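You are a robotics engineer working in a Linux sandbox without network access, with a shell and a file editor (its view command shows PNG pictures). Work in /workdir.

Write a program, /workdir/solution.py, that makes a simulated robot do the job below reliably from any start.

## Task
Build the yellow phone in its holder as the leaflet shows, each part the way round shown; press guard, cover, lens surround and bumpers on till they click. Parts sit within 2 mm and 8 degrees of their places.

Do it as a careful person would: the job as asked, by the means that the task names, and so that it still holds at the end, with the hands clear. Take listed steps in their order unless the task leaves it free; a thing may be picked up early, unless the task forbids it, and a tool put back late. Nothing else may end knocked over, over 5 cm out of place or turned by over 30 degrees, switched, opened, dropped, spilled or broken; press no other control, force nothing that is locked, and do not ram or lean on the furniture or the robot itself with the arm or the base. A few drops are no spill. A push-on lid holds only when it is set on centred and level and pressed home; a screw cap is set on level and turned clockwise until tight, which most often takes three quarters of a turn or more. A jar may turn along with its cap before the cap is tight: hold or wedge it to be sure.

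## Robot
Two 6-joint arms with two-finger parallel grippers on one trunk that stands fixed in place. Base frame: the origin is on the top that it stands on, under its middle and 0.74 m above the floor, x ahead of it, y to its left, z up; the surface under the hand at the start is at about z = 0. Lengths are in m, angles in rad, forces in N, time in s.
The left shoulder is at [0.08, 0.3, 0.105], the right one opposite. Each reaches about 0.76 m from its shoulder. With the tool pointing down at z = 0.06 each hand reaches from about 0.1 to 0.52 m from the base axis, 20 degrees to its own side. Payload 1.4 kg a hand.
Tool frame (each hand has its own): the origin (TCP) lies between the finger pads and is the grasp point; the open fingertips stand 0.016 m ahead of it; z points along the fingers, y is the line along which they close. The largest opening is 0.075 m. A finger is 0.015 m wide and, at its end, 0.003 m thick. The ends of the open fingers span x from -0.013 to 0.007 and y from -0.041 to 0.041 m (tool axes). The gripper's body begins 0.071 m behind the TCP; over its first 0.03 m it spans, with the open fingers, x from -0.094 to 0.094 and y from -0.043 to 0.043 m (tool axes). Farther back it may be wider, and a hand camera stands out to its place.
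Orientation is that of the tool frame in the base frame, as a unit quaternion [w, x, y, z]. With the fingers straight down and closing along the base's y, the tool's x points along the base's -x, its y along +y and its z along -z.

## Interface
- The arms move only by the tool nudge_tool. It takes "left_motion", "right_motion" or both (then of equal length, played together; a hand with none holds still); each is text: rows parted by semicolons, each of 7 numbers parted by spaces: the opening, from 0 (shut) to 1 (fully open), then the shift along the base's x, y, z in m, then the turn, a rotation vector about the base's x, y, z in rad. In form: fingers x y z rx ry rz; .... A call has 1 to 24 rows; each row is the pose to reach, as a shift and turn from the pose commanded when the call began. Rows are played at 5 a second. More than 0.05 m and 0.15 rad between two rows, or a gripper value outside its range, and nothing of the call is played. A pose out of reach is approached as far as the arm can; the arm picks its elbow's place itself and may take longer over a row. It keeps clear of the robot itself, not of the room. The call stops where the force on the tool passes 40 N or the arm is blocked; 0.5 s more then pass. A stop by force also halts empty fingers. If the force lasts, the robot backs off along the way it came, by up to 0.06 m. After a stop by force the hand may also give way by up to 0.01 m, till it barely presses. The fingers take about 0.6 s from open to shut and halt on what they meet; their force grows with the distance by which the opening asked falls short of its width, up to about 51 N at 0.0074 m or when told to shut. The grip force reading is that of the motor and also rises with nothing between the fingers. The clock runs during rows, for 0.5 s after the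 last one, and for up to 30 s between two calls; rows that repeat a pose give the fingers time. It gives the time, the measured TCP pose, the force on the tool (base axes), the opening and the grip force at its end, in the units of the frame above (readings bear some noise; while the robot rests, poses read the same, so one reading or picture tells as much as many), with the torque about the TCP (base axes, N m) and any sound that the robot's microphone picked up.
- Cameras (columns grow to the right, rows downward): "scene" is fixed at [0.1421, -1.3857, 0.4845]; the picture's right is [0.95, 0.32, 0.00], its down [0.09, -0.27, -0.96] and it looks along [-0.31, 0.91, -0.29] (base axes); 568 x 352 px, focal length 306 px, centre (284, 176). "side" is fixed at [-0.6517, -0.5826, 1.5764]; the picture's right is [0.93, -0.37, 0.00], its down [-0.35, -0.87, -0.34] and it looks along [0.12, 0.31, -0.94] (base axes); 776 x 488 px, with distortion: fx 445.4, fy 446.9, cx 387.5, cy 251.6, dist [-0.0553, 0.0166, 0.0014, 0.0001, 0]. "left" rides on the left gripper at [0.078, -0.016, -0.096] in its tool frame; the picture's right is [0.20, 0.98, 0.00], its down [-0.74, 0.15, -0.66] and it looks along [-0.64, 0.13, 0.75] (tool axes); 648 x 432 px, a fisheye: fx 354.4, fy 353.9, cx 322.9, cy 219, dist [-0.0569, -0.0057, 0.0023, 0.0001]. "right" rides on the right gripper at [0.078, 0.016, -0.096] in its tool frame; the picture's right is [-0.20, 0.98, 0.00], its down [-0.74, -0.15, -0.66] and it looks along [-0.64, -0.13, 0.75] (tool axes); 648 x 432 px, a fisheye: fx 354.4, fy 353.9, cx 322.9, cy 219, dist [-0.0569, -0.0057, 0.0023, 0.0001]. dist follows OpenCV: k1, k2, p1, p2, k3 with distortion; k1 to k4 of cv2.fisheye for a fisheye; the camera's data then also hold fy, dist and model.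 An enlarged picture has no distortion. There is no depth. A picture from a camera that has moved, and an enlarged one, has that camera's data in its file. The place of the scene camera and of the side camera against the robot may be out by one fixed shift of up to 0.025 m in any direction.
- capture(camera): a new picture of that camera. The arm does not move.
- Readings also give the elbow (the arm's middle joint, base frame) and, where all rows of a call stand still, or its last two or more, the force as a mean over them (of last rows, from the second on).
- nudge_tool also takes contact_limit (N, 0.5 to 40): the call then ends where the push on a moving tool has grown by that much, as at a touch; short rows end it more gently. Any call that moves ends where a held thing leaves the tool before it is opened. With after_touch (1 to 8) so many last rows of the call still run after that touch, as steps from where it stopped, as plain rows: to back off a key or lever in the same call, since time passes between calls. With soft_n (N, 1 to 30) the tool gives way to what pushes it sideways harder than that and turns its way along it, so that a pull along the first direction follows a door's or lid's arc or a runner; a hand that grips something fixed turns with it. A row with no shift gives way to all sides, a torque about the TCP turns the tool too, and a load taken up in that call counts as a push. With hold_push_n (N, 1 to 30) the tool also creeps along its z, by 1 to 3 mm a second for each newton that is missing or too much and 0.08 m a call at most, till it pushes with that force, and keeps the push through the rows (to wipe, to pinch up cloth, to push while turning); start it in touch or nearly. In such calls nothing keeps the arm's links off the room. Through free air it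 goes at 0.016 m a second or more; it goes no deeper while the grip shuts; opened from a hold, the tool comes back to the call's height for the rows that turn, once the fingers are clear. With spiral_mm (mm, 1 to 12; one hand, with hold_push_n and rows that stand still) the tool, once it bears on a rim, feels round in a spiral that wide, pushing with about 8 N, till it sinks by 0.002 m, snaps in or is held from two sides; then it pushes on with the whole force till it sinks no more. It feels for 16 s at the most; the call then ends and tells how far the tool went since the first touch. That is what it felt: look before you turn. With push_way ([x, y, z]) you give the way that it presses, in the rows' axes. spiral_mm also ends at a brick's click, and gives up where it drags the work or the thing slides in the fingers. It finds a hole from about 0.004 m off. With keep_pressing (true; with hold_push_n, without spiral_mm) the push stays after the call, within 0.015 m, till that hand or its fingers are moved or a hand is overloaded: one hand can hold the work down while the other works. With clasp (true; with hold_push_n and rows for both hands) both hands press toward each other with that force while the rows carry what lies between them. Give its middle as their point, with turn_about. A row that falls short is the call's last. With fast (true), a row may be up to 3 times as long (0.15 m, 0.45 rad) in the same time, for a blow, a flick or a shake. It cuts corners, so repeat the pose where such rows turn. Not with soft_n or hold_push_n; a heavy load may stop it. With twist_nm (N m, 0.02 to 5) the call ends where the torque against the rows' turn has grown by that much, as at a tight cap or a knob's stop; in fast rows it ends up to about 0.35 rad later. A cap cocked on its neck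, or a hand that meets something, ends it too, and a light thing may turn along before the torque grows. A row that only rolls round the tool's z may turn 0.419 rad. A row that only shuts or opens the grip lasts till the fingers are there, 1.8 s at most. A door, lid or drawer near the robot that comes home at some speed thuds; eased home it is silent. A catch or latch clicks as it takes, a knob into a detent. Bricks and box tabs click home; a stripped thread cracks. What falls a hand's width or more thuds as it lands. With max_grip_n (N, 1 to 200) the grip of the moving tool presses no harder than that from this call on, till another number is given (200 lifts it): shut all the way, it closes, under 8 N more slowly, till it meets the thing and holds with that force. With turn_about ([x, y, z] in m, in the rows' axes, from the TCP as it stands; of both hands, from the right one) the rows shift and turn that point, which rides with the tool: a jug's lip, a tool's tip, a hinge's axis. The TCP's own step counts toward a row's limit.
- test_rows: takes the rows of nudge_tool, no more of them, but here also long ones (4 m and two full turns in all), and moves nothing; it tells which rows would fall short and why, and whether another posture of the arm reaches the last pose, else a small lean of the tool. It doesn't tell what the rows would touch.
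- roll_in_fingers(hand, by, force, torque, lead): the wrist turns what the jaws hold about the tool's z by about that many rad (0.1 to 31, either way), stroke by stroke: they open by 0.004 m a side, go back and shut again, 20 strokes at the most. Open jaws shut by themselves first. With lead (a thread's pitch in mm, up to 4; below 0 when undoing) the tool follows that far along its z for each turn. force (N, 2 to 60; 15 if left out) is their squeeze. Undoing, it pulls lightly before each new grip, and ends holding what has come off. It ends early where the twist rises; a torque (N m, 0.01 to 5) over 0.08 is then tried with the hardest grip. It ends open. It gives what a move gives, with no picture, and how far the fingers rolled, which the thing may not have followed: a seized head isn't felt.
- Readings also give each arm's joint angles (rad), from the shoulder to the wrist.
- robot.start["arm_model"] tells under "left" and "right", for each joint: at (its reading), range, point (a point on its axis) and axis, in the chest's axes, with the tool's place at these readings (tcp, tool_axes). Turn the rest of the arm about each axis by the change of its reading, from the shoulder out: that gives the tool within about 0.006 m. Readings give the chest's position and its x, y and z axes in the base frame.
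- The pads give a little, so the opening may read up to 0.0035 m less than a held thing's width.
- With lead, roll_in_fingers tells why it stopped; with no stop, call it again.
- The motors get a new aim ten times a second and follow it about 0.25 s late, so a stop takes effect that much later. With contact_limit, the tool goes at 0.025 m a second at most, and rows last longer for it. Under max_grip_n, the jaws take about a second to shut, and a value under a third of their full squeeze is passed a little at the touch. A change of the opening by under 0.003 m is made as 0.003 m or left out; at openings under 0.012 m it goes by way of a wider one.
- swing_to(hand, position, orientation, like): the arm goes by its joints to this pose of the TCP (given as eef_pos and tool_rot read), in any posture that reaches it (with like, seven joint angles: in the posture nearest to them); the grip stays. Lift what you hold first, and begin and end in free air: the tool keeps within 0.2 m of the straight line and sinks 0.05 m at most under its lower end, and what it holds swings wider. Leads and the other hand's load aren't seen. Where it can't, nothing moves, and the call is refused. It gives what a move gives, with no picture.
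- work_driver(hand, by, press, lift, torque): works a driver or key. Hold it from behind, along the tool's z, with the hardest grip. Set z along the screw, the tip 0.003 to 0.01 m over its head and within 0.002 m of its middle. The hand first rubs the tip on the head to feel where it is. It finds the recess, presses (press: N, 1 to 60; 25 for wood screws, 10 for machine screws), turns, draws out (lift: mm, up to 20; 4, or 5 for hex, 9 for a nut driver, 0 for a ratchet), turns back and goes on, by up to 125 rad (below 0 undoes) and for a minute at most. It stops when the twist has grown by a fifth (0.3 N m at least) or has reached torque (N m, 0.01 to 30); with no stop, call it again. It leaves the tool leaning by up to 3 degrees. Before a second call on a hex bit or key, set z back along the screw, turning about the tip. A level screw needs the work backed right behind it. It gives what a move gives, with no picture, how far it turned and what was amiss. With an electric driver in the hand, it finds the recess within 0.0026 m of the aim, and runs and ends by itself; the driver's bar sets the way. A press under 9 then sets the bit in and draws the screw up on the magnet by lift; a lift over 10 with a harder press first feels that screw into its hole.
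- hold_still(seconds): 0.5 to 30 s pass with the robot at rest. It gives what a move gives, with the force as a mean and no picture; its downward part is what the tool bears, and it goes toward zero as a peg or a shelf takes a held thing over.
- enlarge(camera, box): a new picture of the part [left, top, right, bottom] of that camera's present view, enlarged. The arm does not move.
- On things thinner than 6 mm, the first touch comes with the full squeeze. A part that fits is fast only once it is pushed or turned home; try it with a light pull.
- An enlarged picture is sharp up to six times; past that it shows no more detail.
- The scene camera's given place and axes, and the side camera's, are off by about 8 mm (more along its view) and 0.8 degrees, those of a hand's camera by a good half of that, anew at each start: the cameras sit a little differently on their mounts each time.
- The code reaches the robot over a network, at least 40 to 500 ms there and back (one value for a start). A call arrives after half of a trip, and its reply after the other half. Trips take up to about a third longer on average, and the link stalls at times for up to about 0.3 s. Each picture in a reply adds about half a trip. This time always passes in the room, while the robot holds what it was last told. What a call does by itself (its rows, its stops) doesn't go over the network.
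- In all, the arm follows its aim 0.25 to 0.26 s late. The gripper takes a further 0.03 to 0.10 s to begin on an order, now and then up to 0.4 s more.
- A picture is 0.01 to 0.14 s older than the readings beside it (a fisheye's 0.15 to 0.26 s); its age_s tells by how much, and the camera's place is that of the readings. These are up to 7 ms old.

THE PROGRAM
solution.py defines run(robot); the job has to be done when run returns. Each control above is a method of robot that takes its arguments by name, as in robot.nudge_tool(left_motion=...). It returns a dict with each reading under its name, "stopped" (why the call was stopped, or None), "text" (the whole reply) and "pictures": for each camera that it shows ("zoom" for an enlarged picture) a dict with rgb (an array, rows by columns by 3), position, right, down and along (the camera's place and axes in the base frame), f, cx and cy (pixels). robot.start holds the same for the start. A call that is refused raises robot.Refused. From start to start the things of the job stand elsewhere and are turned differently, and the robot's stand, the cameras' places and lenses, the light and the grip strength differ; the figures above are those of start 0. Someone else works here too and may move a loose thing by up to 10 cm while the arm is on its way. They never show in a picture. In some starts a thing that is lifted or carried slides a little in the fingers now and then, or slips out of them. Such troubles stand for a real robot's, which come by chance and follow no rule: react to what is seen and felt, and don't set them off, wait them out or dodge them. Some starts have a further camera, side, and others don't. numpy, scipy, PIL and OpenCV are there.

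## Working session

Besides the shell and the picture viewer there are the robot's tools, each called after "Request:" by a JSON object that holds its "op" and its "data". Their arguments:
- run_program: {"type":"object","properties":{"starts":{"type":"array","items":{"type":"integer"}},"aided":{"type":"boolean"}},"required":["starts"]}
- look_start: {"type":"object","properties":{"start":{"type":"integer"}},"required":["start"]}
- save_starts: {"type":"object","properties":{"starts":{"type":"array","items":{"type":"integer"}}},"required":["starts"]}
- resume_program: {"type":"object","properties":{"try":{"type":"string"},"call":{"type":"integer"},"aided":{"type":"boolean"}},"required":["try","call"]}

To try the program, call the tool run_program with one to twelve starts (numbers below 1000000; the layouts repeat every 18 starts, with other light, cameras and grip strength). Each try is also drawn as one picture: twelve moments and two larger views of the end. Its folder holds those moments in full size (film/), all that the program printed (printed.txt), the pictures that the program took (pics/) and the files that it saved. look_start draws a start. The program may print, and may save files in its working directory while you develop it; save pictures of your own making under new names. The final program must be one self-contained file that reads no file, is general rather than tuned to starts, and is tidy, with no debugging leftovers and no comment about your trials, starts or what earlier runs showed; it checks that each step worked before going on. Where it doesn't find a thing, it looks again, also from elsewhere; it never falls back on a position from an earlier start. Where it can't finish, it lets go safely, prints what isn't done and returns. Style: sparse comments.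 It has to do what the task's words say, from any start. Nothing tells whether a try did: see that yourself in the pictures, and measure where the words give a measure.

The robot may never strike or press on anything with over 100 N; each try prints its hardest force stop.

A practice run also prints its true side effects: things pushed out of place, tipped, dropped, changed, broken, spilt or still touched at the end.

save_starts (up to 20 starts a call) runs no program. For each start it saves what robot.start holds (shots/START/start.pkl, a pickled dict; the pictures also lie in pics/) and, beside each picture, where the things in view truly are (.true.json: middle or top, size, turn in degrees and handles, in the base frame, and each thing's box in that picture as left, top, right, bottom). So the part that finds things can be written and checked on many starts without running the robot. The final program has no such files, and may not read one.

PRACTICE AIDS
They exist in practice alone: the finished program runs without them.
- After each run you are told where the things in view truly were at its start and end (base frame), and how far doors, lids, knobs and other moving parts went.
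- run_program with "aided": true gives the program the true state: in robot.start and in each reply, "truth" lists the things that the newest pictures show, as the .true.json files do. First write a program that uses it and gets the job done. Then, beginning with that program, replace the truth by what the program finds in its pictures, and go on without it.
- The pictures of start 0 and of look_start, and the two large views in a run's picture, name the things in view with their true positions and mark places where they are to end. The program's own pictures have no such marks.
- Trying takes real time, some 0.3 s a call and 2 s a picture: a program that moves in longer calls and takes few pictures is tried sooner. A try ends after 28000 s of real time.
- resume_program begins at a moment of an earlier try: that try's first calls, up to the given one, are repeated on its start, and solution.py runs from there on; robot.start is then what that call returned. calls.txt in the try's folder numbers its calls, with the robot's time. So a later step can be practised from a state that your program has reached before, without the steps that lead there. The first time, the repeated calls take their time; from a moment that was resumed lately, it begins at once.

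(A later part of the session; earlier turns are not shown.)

Request:
{"op": "run_program", "data": {"starts": [224,225,226,227,228,229,230,231,232,233,234,235]}}

```text
start 224: the program ran to its end; ended at 2496 s after 1171 calls; force stops 0; side effects: none; picture: runs/044_start224/film.png
truly, at the start (base frame, m): blue camera module middle [0.506, 0.265, 0.004], turned -30.0 degrees; selfie camera module middle [0.425, 0.324, 0.012], turned -121.0 degrees; black loudspeaker middle [0.315, -0.025, 0.013], turned -90.0 degrees; green port board middle [0.315, -0.08, 0.018], turned -90.0 degrees; green logic board middle [0.4, 0.225, 0.018], turned -90.0 degrees; orange-banded battery middle [0.375, -0.034, 0.013], turned 10.0 degrees; white board guard middle [0.4, 0.295, 0.018], turned -90.0 degrees; ribbed back cover middle [0.43, 0.09, 0.019], turned -90.0 degrees; silver lens surround middle [0.415, -0.125, 0.018], turned -90.0 degrees; yellow polishing cloth middle [0.408, -0.339, 0.016], its own corners [[0.403, -0.342, 0.001], [0.362, -0.431, 0.002], [0.423, -0.447, 0.009], [0.488, -0.222, 0.003]], 36% lying open; yellow phone frame middle [0.32, 0.09, 0.016], turned -90.0 degrees; blue work board middle [0.33, 0.09, 0.009], turned -90.0 degrees; purple screen cloth middle [0.417, 0.558, 0.014], its own corners [[0.31, 0.602, 0.009], [0.326, 0.579, 0.001], [0.496, 0.534, 0.001], [0.491, 0.64, 0.001]], 36% lying open; phone building leaflet middle [0.625, 0.09, 0.133], turned -90.0 degrees; grey work board middle [0.37, -0.175, -0.156], turned -90.0 degrees; red blower bulb middle [0.468, -0.225, -0.288], turned -90.0 degrees
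truly, at the end (base frame, m): large camera module middle [0.328, 0.148, 0.017], turned 90.0 degrees; blue camera module middle [0.312, 0.147, 0.017], turned 180.0 degrees; red earpiece middle [0.299, 0.148, 0.016], turned 90.0 degrees; vibration motor middle [0.302, 0.037, 0.016], turned 90.0 degrees; black loudspeaker middle [0.34, 0.037, 0.017], turned -90.0 degrees; green port board middle [0.321, 0.037, 0.015], turned -90.0 degrees; green logic board middle [0.321, 0.125, 0.015], turned -90.0 degrees; orange-banded battery middle [0.321, 0.08, 0.017], turned -90.0 degrees; white board guard middle [0.32, 0.125, 0.019], turned -90.0 degrees; ribbed back cover middle [0.32, 0.09, 0.024], turned -90.0 degrees; orange corner bumper middle [0.344, 0.15, 0.028], turned -53.0 degrees; orange corner bumper middle [0.296, 0.03, 0.028], turned 55.0 degrees; orange corner bumper middle [0.344, 0.03, 0.028], turned 100.0 degrees; yellow polishing cloth middle [0.408, -0.339, 0.016], its own corners [[0.403, -0.342, 0.001], [0.362, -0.431, 0.002], [0.423, -0.447, 0.009], [0.488, -0.222, 0.003]], 36% lying open; purple screen cloth middle [0.417, 0.558, 0.014], its own corners [[0.31, 0.602, 0.009], [0.326, 0.579, 0.001], [0.496, 0.534, 0.001], [0.491, 0.64, 0.001]], 36% lying open; yellow phone frame middle [0.32, 0.09, 0.016], turned -90.0 degrees
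battery: the fingers did not get hold of the battery

start 225: the program ran to its end; ended at 2904 s after 1394 calls; force stops 0; side effects: none; picture: runs/044_start225/film.png
truly, at the start (base frame, m): large camera module middle [0.391, 0.186, 0.013], turned -47.0 degrees; blue camera module middle [0.38, 0.234, 0.004], turned -143.0 degrees; red earpiece middle [0.282, 0.119, 0.012], turned -119.0 degrees; black loudspeaker middle [0.356, -0.163, 0.013], turned 37.0 degrees; green port board middle [0.365, -0.23, 0.018], turned -90.0 degrees; green logic board middle [0.45, 0.075, 0.018], turned -90.0 degrees; orange-banded battery middle [0.489, -0.201, 0.013], turned -131.0 degrees; white board guard middle [0.45, 0.145, 0.018], turned -90.0 degrees; ribbed back cover middle [0.48, -0.06, 0.019], turned -90.0 degrees; silver lens surround middle [0.465, -0.275, 0.018], turned -90.0 degrees; orange corner bumper middle [0.27, -0.349, 0.003], turned 11.0 degrees; orange corner bumper middle [0.263, -0.304, 0.012], turned -22.0 degrees; purple screen cloth middle [0.467, 0.408, 0.014], its own corners [[0.36, 0.452, 0.009], [0.376, 0.429, 0.001], [0.546, 0.384, 0.001], [0.541, 0.49, 0.001]], 36% lying open; yellow polishing cloth middle [0.458, -0.489, 0.016], its own corners [[0.453, -0.492, 0.001], [0.412, -0.581, 0.002], [0.473, -0.597, 0.009], [0.538, -0.372, 0.003]], 36% lying open; yellow phone frame middle [0.37, -0.06, 0.016], turned -90.0 degrees; blue work board middle [0.38, -0.06, 0.009], turned -90.0 degrees
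truly, at the end (base frame, m): large camera module middle [0.378, -0.003, 0.017], turned -180.0 degrees; red earpiece middle [0.348, -0.002, 0.016], turned 90.0 degrees; vibration motor middle [0.351, -0.113, 0.016], turned -90.0 degrees; black loudspeaker middle [0.389, -0.113, 0.017], turned 90.0 degrees; green port board middle [0.37, -0.113, 0.015], turned -90.0 degrees; green logic board middle [0.371, -0.025, 0.015], turned -90.0 degrees; orange-banded battery middle [0.371, -0.07, 0.017], turned -90.0 degrees; white board guard middle [0.37, -0.025, 0.019], turned -90.0 degrees; ribbed back cover middle [0.37, -0.06, 0.024], turned -90.0 degrees; silver lens surround middle [0.37, -0.003, 0.027], turned -90.0 degrees; orange corner bumper middle [0.346, -0.12, 0.028], turned -48.0 degrees; orange corner bumper middle [0.393, -0.12, 0.028], turned 71.0 degrees; orange corner bumper middle [0.347, 0.0, 0.028], turned -132.0 degrees; yellow polishing cloth middle [0.458, -0.489, 0.016], its own corners [[0.453, -0.492, 0.001], [0.412, -0.581, 0.002], [0.473, -0.597, 0.009], [0.538, -0.372, 0.003]], 36% lying open; purple screen cloth middle [0.467, 0.408, 0.014], its own corners [[0.36, 0.452, 0.009], [0.376, 0.429, 0.001], [0.546, 0.384, 0.001], [0.541, 0.49, 0.001]], 36% lying open; grey work board middle [0.42, -0.325, -0.156], turned -90.0 degrees
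battery: the fingers did not get hold of the battery
bumper: the bumper is not as it was
bumper: the right hand did not get to [-249. -256.   42.]
bumper: the right hand did not get to [-248. -258.   42.]
bumper: the right hand did not get to [-248. -257.   42.]
bumper: the right hand did not get to [-218. -223.   19.]

start 226: the program ran to its end; ended at 2290 s after 1058 calls; force stops 0; side effects: none; picture: runs/044_start226/film.png
truly, at the start (base frame, m): large camera module middle [0.279, 0.188, 0.013], turned -92.0 degrees; blue camera module middle [0.433, -0.064, 0.013], turned 161.0 degrees; selfie camera module middle [0.392, 0.094, 0.012], turned 5.0 degrees; black loudspeaker middle [0.434, -0.261, 0.013], turned -75.0 degrees; green port board middle [0.265, -0.23, 0.018], turned -90.0 degrees; green logic board middle [0.35, 0.075, 0.018], turned -90.0 degrees; orange-banded battery middle [0.425, -0.182, 0.013], turned -101.0 degrees; white board guard middle [0.35, 0.145, 0.018], turned -90.0 degrees; ribbed back cover middle [0.38, -0.06, 0.019], turned -90.0 degrees; silver lens surround middle [0.365, -0.275, 0.018], turned -90.0 degrees; purple screen cloth middle [0.367, 0.408, 0.014], its own corners [[0.26, 0.452, 0.009], [0.276, 0.429, 0.001], [0.446, 0.384, 0.001], [0.441, 0.49, 0.001]], 36% lying open; yellow polishing cloth middle [0.358, -0.489, 0.016], its own corners [[0.353, -0.492, 0.001], [0.312, -0.581, 0.002], [0.373, -0.597, 0.009], [0.438, -0.372, 0.003]], 36% lying open; blue work board middle [0.28, -0.06, 0.009], turned -90.0 degrees; yellow phone frame middle [0.27, -0.06, 0.016], turned -90.0 degrees; grey work board middle [0.32, -0.325, -0.156], turned -90.0 degrees; phone building leaflet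 middle [0.575, -0.06, 0.133], turned -90.0 degrees
truly, at the end (base frame, m): blue camera module middle [0.262, -0.003, 0.017], turned -180.0 degrees; red earpiece middle [0.248, -0.002, 0.016], turned -89.0 degrees; vibration motor middle [0.251, -0.113, 0.016], turned 90.0 degrees; black loudspeaker middle [0.29, -0.113, 0.017], turned -90.0 degrees; green logic board middle [0.27, -0.025, 0.015], turned -90.0 degrees; orange-banded battery middle [0.27, -0.07, 0.017], turned -90.0 degrees; ribbed back cover middle [0.27, -0.06, 0.024], turned -90.0 degrees; silver lens surround middle [0.27, -0.003, 0.027], turned -89.0 degrees; orange corner bumper middle [0.294, 0.0, 0.028], turned 129.0 degrees; orange corner bumper middle [0.247, -0.12, 0.028], turned 96.0 degrees; orange corner bumper middle [0.246, 0.0, 0.028], turned 50.0 degrees; orange corner bumper middle [0.294, -0.12, 0.028], turned 133.0 degrees; purple screen cloth middle [0.367, 0.408, 0.014], its own corners [[0.26, 0.452, 0.009], [0.276, 0.429, 0.001], [0.446, 0.384, 0.001], [0.441, 0.49, 0.001]], 36% lying open; yellow polishing cloth middle [0.358, -0.489, 0.016], its own corners [[0.353, -0.492, 0.001], [0.312, -0.581, 0.002], [0.373, -0.597, 0.009], [0.438, -0.372, 0.003]], 36% lying open; blue pressure bar middle [0.255, -0.468, -0.151], turned -90.0 degrees; blue pressure bar middle [0.255, -0.523, -0.151], turned -90.0 degrees

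start 227: the program ran to its end; ended at 3243 s after 1328 calls; force stops 0; side effects: none; picture: runs/044_start227/film.png
truly, at the start (base frame, m): large camera module middle [0.539, 0.048, 0.013], turned -12.0 degrees; blue camera module middle [0.556, -0.053, 0.004], turned 133.0 degrees; selfie camera module middle [0.412, 0.156, 0.012], turned -41.0 degrees; red earpiece middle [0.328, -0.119, 0.012], turned -56.0 degrees; vibration motor middle [0.282, -0.108, 0.012], turned -8.0 degrees; black loudspeaker middle [0.418, -0.197, 0.013], turned -43.0 degrees; green port board middle [0.365, -0.18, 0.018], turned -90.0 degrees; green logic board middle [0.45, 0.125, 0.018], turned -90.0 degrees; orange-banded battery middle [0.51, -0.127, 0.013], turned -109.0 degrees; white board guard middle [0.45, 0.195, 0.018], turned -90.0 degrees; ribbed back cover middle [0.48, -0.01, 0.019], turned -90.0 degrees; silver lens surround middle [0.465, -0.225, 0.018], turned -90.0 degrees; orange corner bumper middle [0.319, -0.234, 0.012], turned 68.0 degrees; orange corner bumper middle [0.267, -0.285, 0.003], turned 130.0 degrees; orange corner bumper middle [0.25, -0.147, 0.012], turned -20.0 degrees; yellow polishing cloth middle [0.458, -0.439, 0.016], its own corners [[0.453, -0.442, 0.001], [0.412, -0.531, 0.002], [0.473, -0.547, 0.009], [0.538, -0.322, 0.003]], 36% lying open
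truly, at the end (base frame, m): large camera module middle [0.378, 0.047, 0.017], turned -91.0 degrees; blue camera module middle [0.362, 0.047, 0.017], turned 179.0 degrees; selfie camera module middle [0.393, 0.047, 0.016], turned 89.0 degrees; red earpiece middle [0.348, 0.047, 0.016], turned -90.0 degrees; vibration motor middle [0.35, -0.063, 0.016], turned 89.0 degrees; black loudspeaker middle [0.388, -0.064, 0.017], turned 89.0 degrees; green port board middle [0.369, -0.063, 0.015], turned -91.0 degrees; green logic board middle [0.371, 0.025, 0.015], turned -91.0 degrees; orange-banded battery middle [0.369, -0.02, 0.017], turned -91.0 degrees; white board guard middle [0.37, 0.024, 0.019], turned -90.0 degrees; ribbed back cover middle [0.37, -0.01, 0.024], turned -91.0 degrees; silver lens surround middle [0.371, 0.047, 0.027], turned -91.0 degrees; orange corner bumper middle [0.394, 0.05, 0.028], turned 98.0 degrees; orange corner bumper middle [0.393, -0.07, 0.028], turned -112.0 degrees; orange corner bumper middle [0.346, -0.07, 0.028], turned 171.0 degrees; orange corner bumper middle [0.347, 0.05, 0.028], turned -171.0 degrees

start 228: the program ran to its end; ended at 2507 s after 1219 calls; force stops 0; side effects: none; picture: runs/044_start228/film.png
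truly, at the start (base frame, m): large camera module middle [0.427, 0.011, 0.013], turned -23.0 degrees; blue camera module middle [0.539, 0.167, 0.013], turned -46.0 degrees; selfie camera module middle [0.405, 0.148, 0.012], turned 37.0 degrees; vibration motor middle [0.259, 0.174, 0.012], turned 176.0 degrees; black loudspeaker middle [0.439, -0.111, 0.013], turned 33.0 degrees; green port board middle [0.365, -0.13, 0.018], turned -90.0 degrees; green logic board middle [0.45, 0.175, 0.018], turned -90.0 degrees; orange-banded battery middle [0.517, -0.112, 0.013], turned 78.0 degrees; white board guard middle [0.45, 0.245, 0.018], turned -90.0 degrees; ribbed back cover middle [0.48, 0.04, 0.019], turned -90.0 degrees; silver lens surround middle [0.465, -0.175, 0.018], turned -90.0 degrees; orange corner bumper middle [0.269, 0.225, 0.012], turned -16.0 degrees; orange corner bumper middle [0.275, -0.238, 0.005], turned -5.0 degrees; yellow polishing cloth middle [0.458, -0.389, 0.016], its own corners [[0.453, -0.392, 0.001], [0.412, -0.481, 0.002], [0.473, -0.497, 0.009], [0.538, -0.272, 0.003]], 36% lying open; purple screen cloth middle [0.467, 0.508, 0.014], its own corners [[0.36, 0.552, 0.009], [0.376, 0.529, 0.001], [0.546, 0.484, 0.001], [0.541, 0.59, 0.001]], 36% lying open; yellow phone frame middle [0.37, 0.04, 0.016], turned -90.0 degrees
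truly, at the end (base frame, m): large camera module middle [0.378, 0.098, 0.017], turned -90.0 degrees; blue camera module middle [0.362, 0.097, 0.017], turned -90.0 degrees; selfie camera module middle [0.393, 0.097, 0.016], turned 0.0 degrees; red earpiece middle [0.348, 0.098, 0.016], turned -90.0 degrees; vibration motor middle [0.351, -0.013, 0.016], turned 90.0 degrees; green port board middle [0.37, -0.013, 0.015], turned -90.0 degrees; green logic board middle [0.371, 0.075, 0.015], turned -90.0 degrees; orange-banded battery middle [0.371, 0.03, 0.017], turned -90.0 degrees; white board guard middle [0.37, 0.075, 0.019], turned -90.0 degrees; ribbed back cover middle [0.37, 0.04, 0.024], turned -90.0 degrees; orange corner bumper middle [0.394, 0.1, 0.028], turned 97.0 degrees; orange corner bumper middle [0.393, -0.02, 0.028], turned 167.0 degrees; orange corner bumper middle [0.346, -0.02, 0.028], turned -100.0 degrees; yellow polishing cloth middle [0.458, -0.389, 0.016], its own corners [[0.453, -0.392, 0.001], [0.412, -0.481, 0.002], [0.473, -0.497, 0.009], [0.538, -0.272, 0.003]], 36% lying open; purple screen cloth middle [0.467, 0.508, 0.014], its own corners [[0.36, 0.552, 0.009], [0.376, 0.529, 0.001], [0.546, 0.484, 0.001], [0.541, 0.59, 0.001]], 36% lying open; blue pressure bar middle [0.485, -0.478, -0.151], turned -90.0 degrees

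start 229: the program ran to its end; ended at 2245 s after 1052 calls; force stops 0; side effects: none; picture: runs/044_start229/film.png
truly, at the start (base frame, m): large camera module middle [0.533, 0.196, 0.013], turned 60.0 degrees; blue camera module middle [0.434, 0.253, 0.004], turned -37.0 degrees; selfie camera module middle [0.443, 0.043, 0.012], turned 94.0 degrees; vibration motor middle [0.285, -0.079, 0.012], turned 41.0 degrees; black loudspeaker middle [0.404, -0.178, 0.013], turned -65.0 degrees; green port board middle [0.365, -0.18, 0.018], turned -90.0 degrees; green logic board middle [0.45, 0.125, 0.018], turned -90.0 degrees; orange-banded battery middle [0.465, -0.15, 0.013], turned -90.0 degrees; white board guard middle [0.45, 0.195, 0.018], turned -90.0 degrees; ribbed back cover middle [0.48, -0.01, 0.019], turned -90.0 degrees; silver lens surround middle [0.465, -0.225, 0.018], turned -90.0 degrees; orange corner bumper middle [0.275, -0.123, 0.012], turned -176.0 degrees; orange corner bumper middle [0.318, -0.205, 0.012], turned -32.0 degrees; orange corner bumper middle [0.271, -0.248, 0.012], turned 92.0 degrees; yellow polishing cloth middle [0.458, -0.439, 0.016], its own corners [[0.453, -0.442, 0.001], [0.412, -0.531, 0.002], [0.473, -0.547, 0.009], [0.538, -0.322, 0.003]], 36% lying open; purple screen cloth middle [0.467, 0.458, 0.014], its own corners [[0.36, 0.502, 0.009], [0.376, 0.479, 0.001], [0.546, 0.434, 0.001], [0.541, 0.54, 0.001]], 36% lying open
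truly, at the end (base frame, m): large camera module middle [0.377, 0.047, 0.017], turned 1.0 degrees; selfie camera module middle [0.392, 0.047, 0.016], turned 92.0 degrees; red earpiece middle [0.347, 0.047, 0.016], turned 91.0 degrees; vibration motor middle [0.351, -0.064, 0.016], turned 91.0 degrees; black loudspeaker middle [0.39, -0.063, 0.017], turned 91.0 degrees; green port board middle [0.371, -0.063, 0.015], turned -89.0 degrees; green logic board middle [0.37, 0.024, 0.015], turned -89.0 degrees; orange-banded battery middle [0.371, -0.02, 0.017], turned -89.0 degrees; white board guard middle [0.37, 0.024, 0.019], turned -89.0 degrees; ribbed back cover middle [0.37, -0.01, 0.024], turned -89.0 degrees; silver lens surround middle [0.37, 0.047, 0.027], turned -90.0 degrees; orange corner bumper middle [0.393, 0.05, 0.028], turned -2.0 degrees; orange corner bumper middle [0.346, 0.05, 0.028], turned -175.0 degrees; orange corner bumper middle [0.347, -0.07, 0.028], turned -103.0 degrees; orange corner bumper middle [0.394, -0.07, 0.028], turned 169.0 degrees; yellow polishing cloth middle [0.458, -0.439, 0.016], its own corners [[0.453, -0.442, 0.001], [0.412, -0.531, 0.002], [0.473, -0.547, 0.009], [0.538, -0.322, 0.003]], 36% lying open
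bumper: the bumper is not as it was
bumper: the right hand did not get to [-159. -155.   22.]

start 230: the program ran to its end; ended at 2662 s after 1172 calls; force stops 0; side effects: none; picture: runs/044_start230/film.png
truly, at the start (base frame, m): large camera module middle [0.398, 0.255, 0.004], turned 67.0 degrees; blue camera module middle [0.467, 0.218, 0.013], turned -49.0 degrees; selfie camera module middle [0.481, 0.011, 0.012], turned 93.0 degrees; black loudspeaker middle [0.5, -0.158, 0.008], turned -160.0 degrees; green port board middle [0.315, -0.18, 0.018], turned -90.0 degrees; green logic board middle [0.4, 0.125, 0.018], turned -90.0 degrees; orange-banded battery middle [0.415, -0.15, 0.013], turned -90.0 degrees; white board guard middle [0.4, 0.195, 0.018], turned -90.0 degrees; ribbed back cover middle [0.43, -0.01, 0.019], turned -90.0 degrees; silver lens surround middle [0.415, -0.225, 0.018], turned -90.0 degrees; orange corner bumper middle [0.268, 0.099, 0.012], turned -47.0 degrees; orange corner bumper middle [0.248, -0.281, 0.003], turned 94.0 degrees; orange corner bumper middle [0.269, -0.315, 0.003], turned -25.0 degrees; yellow polishing cloth middle [0.408, -0.439, 0.016], its own corners [[0.403, -0.442, 0.001], [0.362, -0.531, 0.002], [0.423, -0.547, 0.009], [0.488, -0.322, 0.003]], 36% lying open; purple screen cloth middle [0.417, 0.458, 0.014], its own corners [[0.31, 0.502, 0.009], [0.326, 0.479, 0.001], [0.496, 0.434, 0.001], [0.491, 0.54, 0.001]], 36% lying open; grey work board middle [0.37, -0.275, -0.156], turned -90.0 degrees
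truly, at the end (base frame, m): selfie camera module middle [0.342, 0.047, 0.016], turned -179.0 degrees; red earpiece middle [0.297, 0.047, 0.016], turned -90.0 degrees; vibration motor middle [0.302, -0.064, 0.016], turned 91.0 degrees; black loudspeaker middle [0.34, -0.063, 0.017], turned -89.0 degrees; green port board middle [0.321, -0.064, 0.015], turned -89.0 degrees; green logic board middle [0.32, 0.024, 0.015], turned -90.0 degrees; orange-banded battery middle [0.321, -0.02, 0.017], turned -89.0 degrees; white board guard middle [0.32, 0.024, 0.019], turned -89.0 degrees; ribbed back cover middle [0.32, -0.01, 0.024], turned -89.0 degrees; orange corner bumper middle [0.343, 0.05, 0.028], turned 94.0 degrees; orange corner bumper middle [0.344, -0.07, 0.028], turned -47.0 degrees; orange corner bumper middle [0.296, 0.05, 0.028], turned -125.0 degrees; orange corner bumper middle [0.297, -0.07, 0.028], turned 138.0 degrees; yellow polishing cloth middle [0.408, -0.439, 0.016], its own corners [[0.403, -0.442, 0.001], [0.362, -0.531, 0.002], [0.423, -0.547, 0.009], [0.488, -0.322, 0.003]], 36% lying open; purple screen cloth middle [0.417, 0.458, 0.014], its own corners [[0.31, 0.502, 0.009], [0.326, 0.479, 0.001], [0.496, 0.434, 0.001], [0.491, 0.54, 0.001]], 36% lying open; blue pressure bar middle [0.435, -0.528, -0.151], turned -90.0 degrees
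selfie camera: the fingers did not get hold of the selfie camera

start 231: the program ran to its end; ended at 2403 s after 1120 calls; force stops 0; side effects: none; picture: runs/044_start231/film.png
truly, at the start (base frame, m): large camera module middle [0.512, 0.241, 0.013], turned 150.0 degrees; blue camera module middle [0.378, 0.345, 0.006], turned -7.0 degrees; selfie camera module middle [0.501, 0.321, 0.012], turned 63.0 degrees; black loudspeaker middle [0.436, -0.078, 0.013], turned -162.0 degrees; green port board middle [0.365, -0.08, 0.018], turned -90.0 degrees; green logic board middle [0.45, 0.225, 0.018], turned -90.0 degrees; orange-banded battery middle [0.522, -0.054, 0.013], turned -167.0 degrees; white board guard middle [0.45, 0.295, 0.018], turned -90.0 degrees; ribbed back cover middle [0.48, 0.09, 0.019], turned -90.0 degrees; silver lens surround middle [0.465, -0.125, 0.018], turned -90.0 degrees; orange corner bumper middle [0.293, 0.102, 0.012], turned -60.0 degrees; orange corner bumper middle [0.321, -0.036, 0.012], turned -117.0 degrees; orange corner bumper middle [0.321, -0.19, 0.003], turned 115.0 degrees; yellow polishing cloth middle [0.458, -0.339, 0.016], its own corners [[0.453, -0.342, 0.001], [0.412, -0.431, 0.002], [0.473, -0.447, 0.009], [0.538, -0.222, 0.003]], 36% lying open; yellow phone frame middle [0.37, 0.09, 0.016], turned -90.0 degrees; blue work board middle [0.38, 0.09, 0.009], turned -90.0 degrees
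truly, at the end (base frame, m): large camera module middle [0.378, 0.147, 0.017], turned 180.0 degrees; red earpiece middle [0.348, 0.148, 0.016], turned -90.0 degrees; vibration motor middle [0.351, 0.037, 0.016], turned 90.0 degrees; black loudspeaker middle [0.39, 0.037, 0.017], turned -90.0 degrees; green port board middle [0.37, 0.037, 0.015], turned -90.0 degrees; green logic board middle [0.371, 0.125, 0.015], turned -90.0 degrees; orange-banded battery middle [0.37, 0.08, 0.017], turned -90.0 degrees; white board guard middle [0.37, 0.125, 0.019], turned -90.0 degrees; ribbed back cover middle [0.37, 0.09, 0.024], turned -90.0 degrees; orange corner bumper middle [0.394, 0.15, 0.028], turned 65.0 degrees; orange corner bumper middle [0.347, 0.15, 0.028], turned 37.0 degrees; orange corner bumper middle [0.393, 0.03, 0.028], turned -55.0 degrees; orange corner bumper middle [0.346, 0.03, 0.028], turned 59.0 degrees; yellow polishing cloth middle [0.458, -0.339, 0.016], its own corners [[0.453, -0.342, 0.001], [0.412, -0.431, 0.002], [0.473, -0.447, 0.009], [0.538, -0.222, 0.003]], 36% lying open; purple screen cloth middle [0.467, 0.558, 0.014], its own corners [[0.36, 0.602, 0.009], [0.376, 0.579, 0.001], [0.546, 0.534, 0.001], [0.541, 0.64, 0.001]], 36% lying open; blue pressure bar middle [0.485, -0.428, -0.151], turned -90.0 degrees

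start 232: the program ran to its end; ended at 2718 s after 1258 calls; force stops 0; side effects: none; picture: runs/044_start232/film.png
truly, at the start (base frame, m): large camera module middle [0.544, -0.142, 0.01], turned -59.0 degrees; blue camera module middle [0.562, -0.109, 0.004], turned 168.0 degrees; selfie camera module middle [0.514, 0.109, 0.012], turned 18.0 degrees; red earpiece middle [0.228, -0.172, 0.012], turned -135.0 degrees; vibration motor middle [0.296, -0.212, 0.012], turned -147.0 degrees; black loudspeaker middle [0.414, -0.301, 0.013], turned 48.0 degrees; green port board middle [0.365, -0.28, 0.018], turned -90.0 degrees; green logic board middle [0.45, 0.025, 0.018], turned -90.0 degrees; orange-banded battery middle [0.496, -0.272, 0.013], turned 180.0 degrees; white board guard middle [0.45, 0.095, 0.018], turned -90.0 degrees; ribbed back cover middle [0.48, -0.11, 0.019], turned -90.0 degrees; silver lens surround middle [0.465, -0.325, 0.018], turned -90.0 degrees; orange corner bumper middle [0.235, -0.261, 0.012], turned -32.0 degrees; orange corner bumper middle [0.261, -0.234, 0.012], turned -132.0 degrees; purple screen cloth middle [0.467, 0.358, 0.014], its own corners [[0.36, 0.402, 0.009], [0.376, 0.379, 0.001], [0.546, 0.334, 0.001], [0.541, 0.44, 0.001]], 36% lying open; yellow phone frame middle [0.37, -0.11, 0.016], turned -90.0 degrees
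truly, at the end (base frame, m): large camera module middle [0.378, -0.053, 0.017], turned 0.0 degrees; blue camera module middle [0.362, -0.053, 0.017], turned -91.0 degrees; vibration motor middle [0.35, -0.163, 0.016], turned -91.0 degrees; green port board middle [0.369, -0.163, 0.015], turned -91.0 degrees; green logic board middle [0.371, -0.075, 0.015], turned -91.0 degrees; orange-banded battery middle [0.37, -0.12, 0.017], turned -91.0 degrees; white board guard middle [0.37, -0.076, 0.019], turned -90.0 degrees; ribbed back cover middle [0.37, -0.11, 0.024], turned -90.0 degrees; orange corner bumper middle [0.346, -0.17, 0.028], turned -100.0 degrees; orange corner bumper middle [0.393, -0.17, 0.028], turned 28.0 degrees; orange corner bumper middle [0.347, -0.05, 0.028], turned 163.0 degrees; orange corner bumper middle [0.394, -0.05, 0.028], turned -91.0 degrees; yellow polishing cloth middle [0.458, -0.539, 0.016], its own corners [[0.453, -0.542, 0.001], [0.412, -0.631, 0.002], [0.473, -0.647, 0.009], [0.538, -0.422, 0.003]], 36% lying open; purple screen cloth middle [0.467, 0.358, 0.014], its own corners [[0.36, 0.402, 0.009], [0.376, 0.379, 0.001], [0.546, 0.334, 0.001], [0.541, 0.44, 0.001]], 36% lying open; grey work board middle [0.42, -0.375, -0.156], turned -90.0 degrees; yellow phone frame middle [0.37, -0.11, 0.016], turned -91.0 degrees

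start 233: the program ran to its end; ended at 2156 s after 1058 calls; force stops 0; side effects: none; picture: runs/044_start233/film.png
truly, at the start (base frame, m): blue camera module middle [0.454, 0.369, 0.004], turned -12.0 degrees; selfie camera module middle [0.514, 0.32, 0.012], turned -2.0 degrees; black loudspeaker middle [0.414, -0.091, 0.013], turned 29.0 degrees; green port board middle [0.365, -0.08, 0.018], turned -90.0 degrees; green logic board middle [0.45, 0.225, 0.018], turned -90.0 degrees; orange-banded battery middle [0.504, -0.061, 0.013], turned -95.0 degrees; white board guard middle [0.45, 0.295, 0.018], turned -90.0 degrees; ribbed back cover middle [0.48, 0.09, 0.019], turned -90.0 degrees; silver lens surround middle [0.465, -0.125, 0.018], turned -90.0 degrees; orange corner bumper middle [0.255, -0.175, 0.003], turned -14.0 degrees; yellow polishing cloth middle [0.458, -0.339, 0.016], its own corners [[0.453, -0.342, 0.001], [0.412, -0.431, 0.002], [0.473, -0.447, 0.009], [0.538, -0.222, 0.003]], 36% lying open; yellow phone frame middle [0.37, 0.09, 0.016], turned -90.0 degrees; blue work board middle [0.38, 0.09, 0.009], turned -90.0 degrees; blue pressure bar middle [0.355, -0.373, -0.151], turned -90.0 degrees; purple screen cloth middle [0.467, 0.558, 0.014], its own corners [[0.36, 0.602, 0.009], [0.376, 0.579, 0.001], [0.546, 0.534, 0.001], [0.541, 0.64, 0.001]], 36% lying open; blue pressure bar middle [0.485, -0.373, -0.151], turned -90.0 degrees
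truly, at the end (base frame, m): large camera module middle [0.378, 0.148, 0.017], turned 90.0 degrees; red earpiece middle [0.349, 0.148, 0.016], turned 90.0 degrees; vibration motor middle [0.351, 0.037, 0.016], turned 90.0 degrees; black loudspeaker middle [0.39, 0.037, 0.017], turned 89.0 degrees; green port board middle [0.37, 0.037, 0.015], turned -90.0 degrees; green logic board middle [0.371, 0.125, 0.015], turned -90.0 degrees; orange-banded battery middle [0.371, 0.08, 0.017], turned -90.0 degrees; white board guard middle [0.37, 0.125, 0.019], turned -90.0 degrees; ribbed back cover middle [0.37, 0.09, 0.024], turned -90.0 degrees; orange corner bumper middle [0.394, 0.15, 0.028], turned -105.0 degrees; orange corner bumper middle [0.394, 0.03, 0.028], turned 162.0 degrees; orange corner bumper middle [0.347, 0.03, 0.028], turned 93.0 degrees; yellow polishing cloth middle [0.458, -0.339, 0.016], its own corners [[0.453, -0.342, 0.001], [0.412, -0.431, 0.002], [0.473, -0.447, 0.009], [0.538, -0.222, 0.003]], 36% lying open; purple screen cloth middle [0.467, 0.558, 0.014], its own corners [[0.36, 0.602, 0.009], [0.376, 0.579, 0.001], [0.546, 0.534, 0.001], [0.541, 0.64, 0.001]], 36% lying open; blue pressure bar middle [0.355, -0.428, -0.151], turned -90.0 degrees; blue pressure bar middle [0.355, -0.373, -0.151], turned -90.0 degrees

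start 234: the program ran to its end; ended at 3558 s after 1340 calls; force stops 0; side effects: none; picture: runs/044_start234/film.png
truly, at the start (base frame, m): large camera module middle [0.479, 0.233, 0.013], turned 152.0 degrees; blue camera module middle [0.427, 0.002, 0.013], turned 84.0 degrees; selfie camera module middle [0.53, 0.277, 0.003], turned -36.0 degrees; red earpiece middle [0.319, 0.161, 0.012], turned 174.0 degrees; vibration motor middle [0.291, 0.067, 0.012], turned -114.0 degrees; black loudspeaker middle [0.534, -0.156, 0.013], turned -79.0 degrees; green port board middle [0.365, -0.18, 0.018], turned -90.0 degrees; green logic board middle [0.45, 0.125, 0.018], turned -90.0 degrees; orange-banded battery middle [0.432, -0.13, 0.013], turned 103.0 degrees; white board guard middle [0.45, 0.195, 0.018], turned -90.0 degrees; ribbed back cover middle [0.48, -0.01, 0.019], turned -90.0 degrees; silver lens surround middle [0.465, -0.225, 0.018], turned -90.0 degrees; orange corner bumper middle [0.257, -0.075, 0.012], turned 71.0 degrees; orange corner bumper middle [0.245, -0.223, 0.012], turned 120.0 degrees; orange corner bumper middle [0.238, -0.299, 0.003], turned -180.0 degrees; yellow polishing cloth middle [0.458, -0.439, 0.016], its own corners [[0.453, -0.442, 0.001], [0.412, -0.531, 0.002], [0.473, -0.547, 0.009], [0.538, -0.322, 0.003]], 36% lying open
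truly, at the end (base frame, m): blue camera module middle [0.362, 0.047, 0.017], turned 179.0 degrees; red earpiece middle [0.348, 0.047, 0.016], turned 88.0 degrees; vibration motor middle [0.35, -0.063, 0.016], turned -91.0 degrees; black loudspeaker middle [0.388, -0.064, 0.017], turned 90.0 degrees; green port board middle [0.369, -0.063, 0.015], turned -91.0 degrees; green logic board middle [0.37, 0.024, 0.015], turned -91.0 degrees; orange-banded battery middle [0.369, -0.02, 0.017], turned -91.0 degrees; white board guard middle [0.37, 0.024, 0.019], turned -91.0 degrees; ribbed back cover middle [0.37, -0.01, 0.024], turned -90.0 degrees; orange corner bumper middle [0.347, 0.05, 0.028], turned -57.0 degrees; orange corner bumper middle [0.346, -0.07, 0.028], turned 119.0 degrees; yellow polishing cloth middle [0.458, -0.439, 0.016], its own corners [[0.453, -0.442, 0.001], [0.412, -0.531, 0.002], [0.473, -0.547, 0.009], [0.538, -0.322, 0.003]], 36% lying open; purple screen cloth middle [0.467, 0.458, 0.014], its own corners [[0.36, 0.502, 0.009], [0.376, 0.479, 0.001], [0.546, 0.434, 0.001], [0.541, 0.54, 0.001]], 36% lying open; blue pressure bar middle [0.355, -0.473, -0.151], turned -90.0 degrees; grey work board middle [0.42, -0.275, -0.156], turned -90.0 degrees
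loudspeaker: it slipped out of the fingers

start 235: the program ran to its end; ended at 2312 s after 1031 calls; force stops 0; side effects: none; picture: runs/044_start235/film.png
truly, at the start (base frame, m): large camera module middle [0.4, 0.332, 0.004], turned -129.0 degrees; blue camera module middle [0.272, 0.146, 0.013], turned -177.0 degrees; selfie camera module middle [0.282, 0.287, 0.012], turned -56.0 degrees; black loudspeaker middle [0.28, -0.092, 0.013], turned 127.0 degrees; green port board middle [0.265, -0.13, 0.018], turned -90.0 degrees; green logic board middle [0.35, 0.175, 0.018], turned -90.0 degrees; orange-banded battery middle [0.405, -0.108, 0.013], turned 104.0 degrees; white board guard middle [0.35, 0.245, 0.018], turned -90.0 degrees; ribbed back cover middle [0.38, 0.04, 0.019], turned -90.0 degrees; silver lens surround middle [0.365, -0.175, 0.018], turned -90.0 degrees; yellow polishing cloth middle [0.358, -0.389, 0.016], its own corners [[0.353, -0.392, 0.001], [0.312, -0.481, 0.002], [0.373, -0.497, 0.009], [0.438, -0.272, 0.003]], 36% lying open; purple screen cloth middle [0.367, 0.508, 0.014], its own corners [[0.26, 0.552, 0.009], [0.276, 0.529, 0.001], [0.446, 0.484, 0.001], [0.441, 0.59, 0.001]], 36% lying open; blue pressure bar middle [0.385, -0.423, -0.151], turned -90.0 degrees; grey work board middle [0.32, -0.225, -0.156], turned -90.0 degrees; blue work board middle [0.28, 0.04, 0.009], turned -90.0 degrees; yellow phone frame middle [0.27, 0.04, 0.016], turned -90.0 degrees
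truly, at the end (base frame, m): blue camera module middle [0.261, 0.097, 0.017], turned 180.0 degrees; red earpiece middle [0.247, 0.097, 0.016], turned 90.0 degrees; vibration motor middle [0.251, -0.014, 0.016], turned -90.0 degrees; black loudspeaker middle [0.289, -0.013, 0.017], turned -90.0 degrees; green port board middle [0.27, -0.014, 0.015], turned -90.0 degrees; green logic board middle [0.27, 0.074, 0.015], turned -91.0 degrees; orange-banded battery middle [0.27, 0.03, 0.017], turned -90.0 degrees; white board guard middle [0.27, 0.075, 0.019], turned -91.0 degrees; ribbed back cover middle [0.27, 0.04, 0.024], turned -90.0 degrees; orange corner bumper middle [0.294, 0.1, 0.028], turned 56.0 degrees; orange corner bumper middle [0.246, -0.02, 0.028], turned 31.0 degrees; orange corner bumper middle [0.293, -0.02, 0.028], turned -69.0 degrees; orange corner bumper middle [0.246, 0.1, 0.028], turned -133.0 degrees; yellow polishing cloth middle [0.358, -0.389, 0.016], its own corners [[0.353, -0.392, 0.001], [0.312, -0.481, 0.002], [0.373, -0.497, 0.009], [0.438, -0.272, 0.003]], 36% lying open; purple screen cloth middle [0.367, 0.508, 0.014], its own corners [[0.26, 0.552, 0.009], [0.276, 0.529, 0.001], [0.446, 0.484, 0.001], [0.441, 0.59, 0.001]], 36% lying open; blue pressure bar middle [0.255, -0.423, -0.151], turned -90.0 degrees
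```

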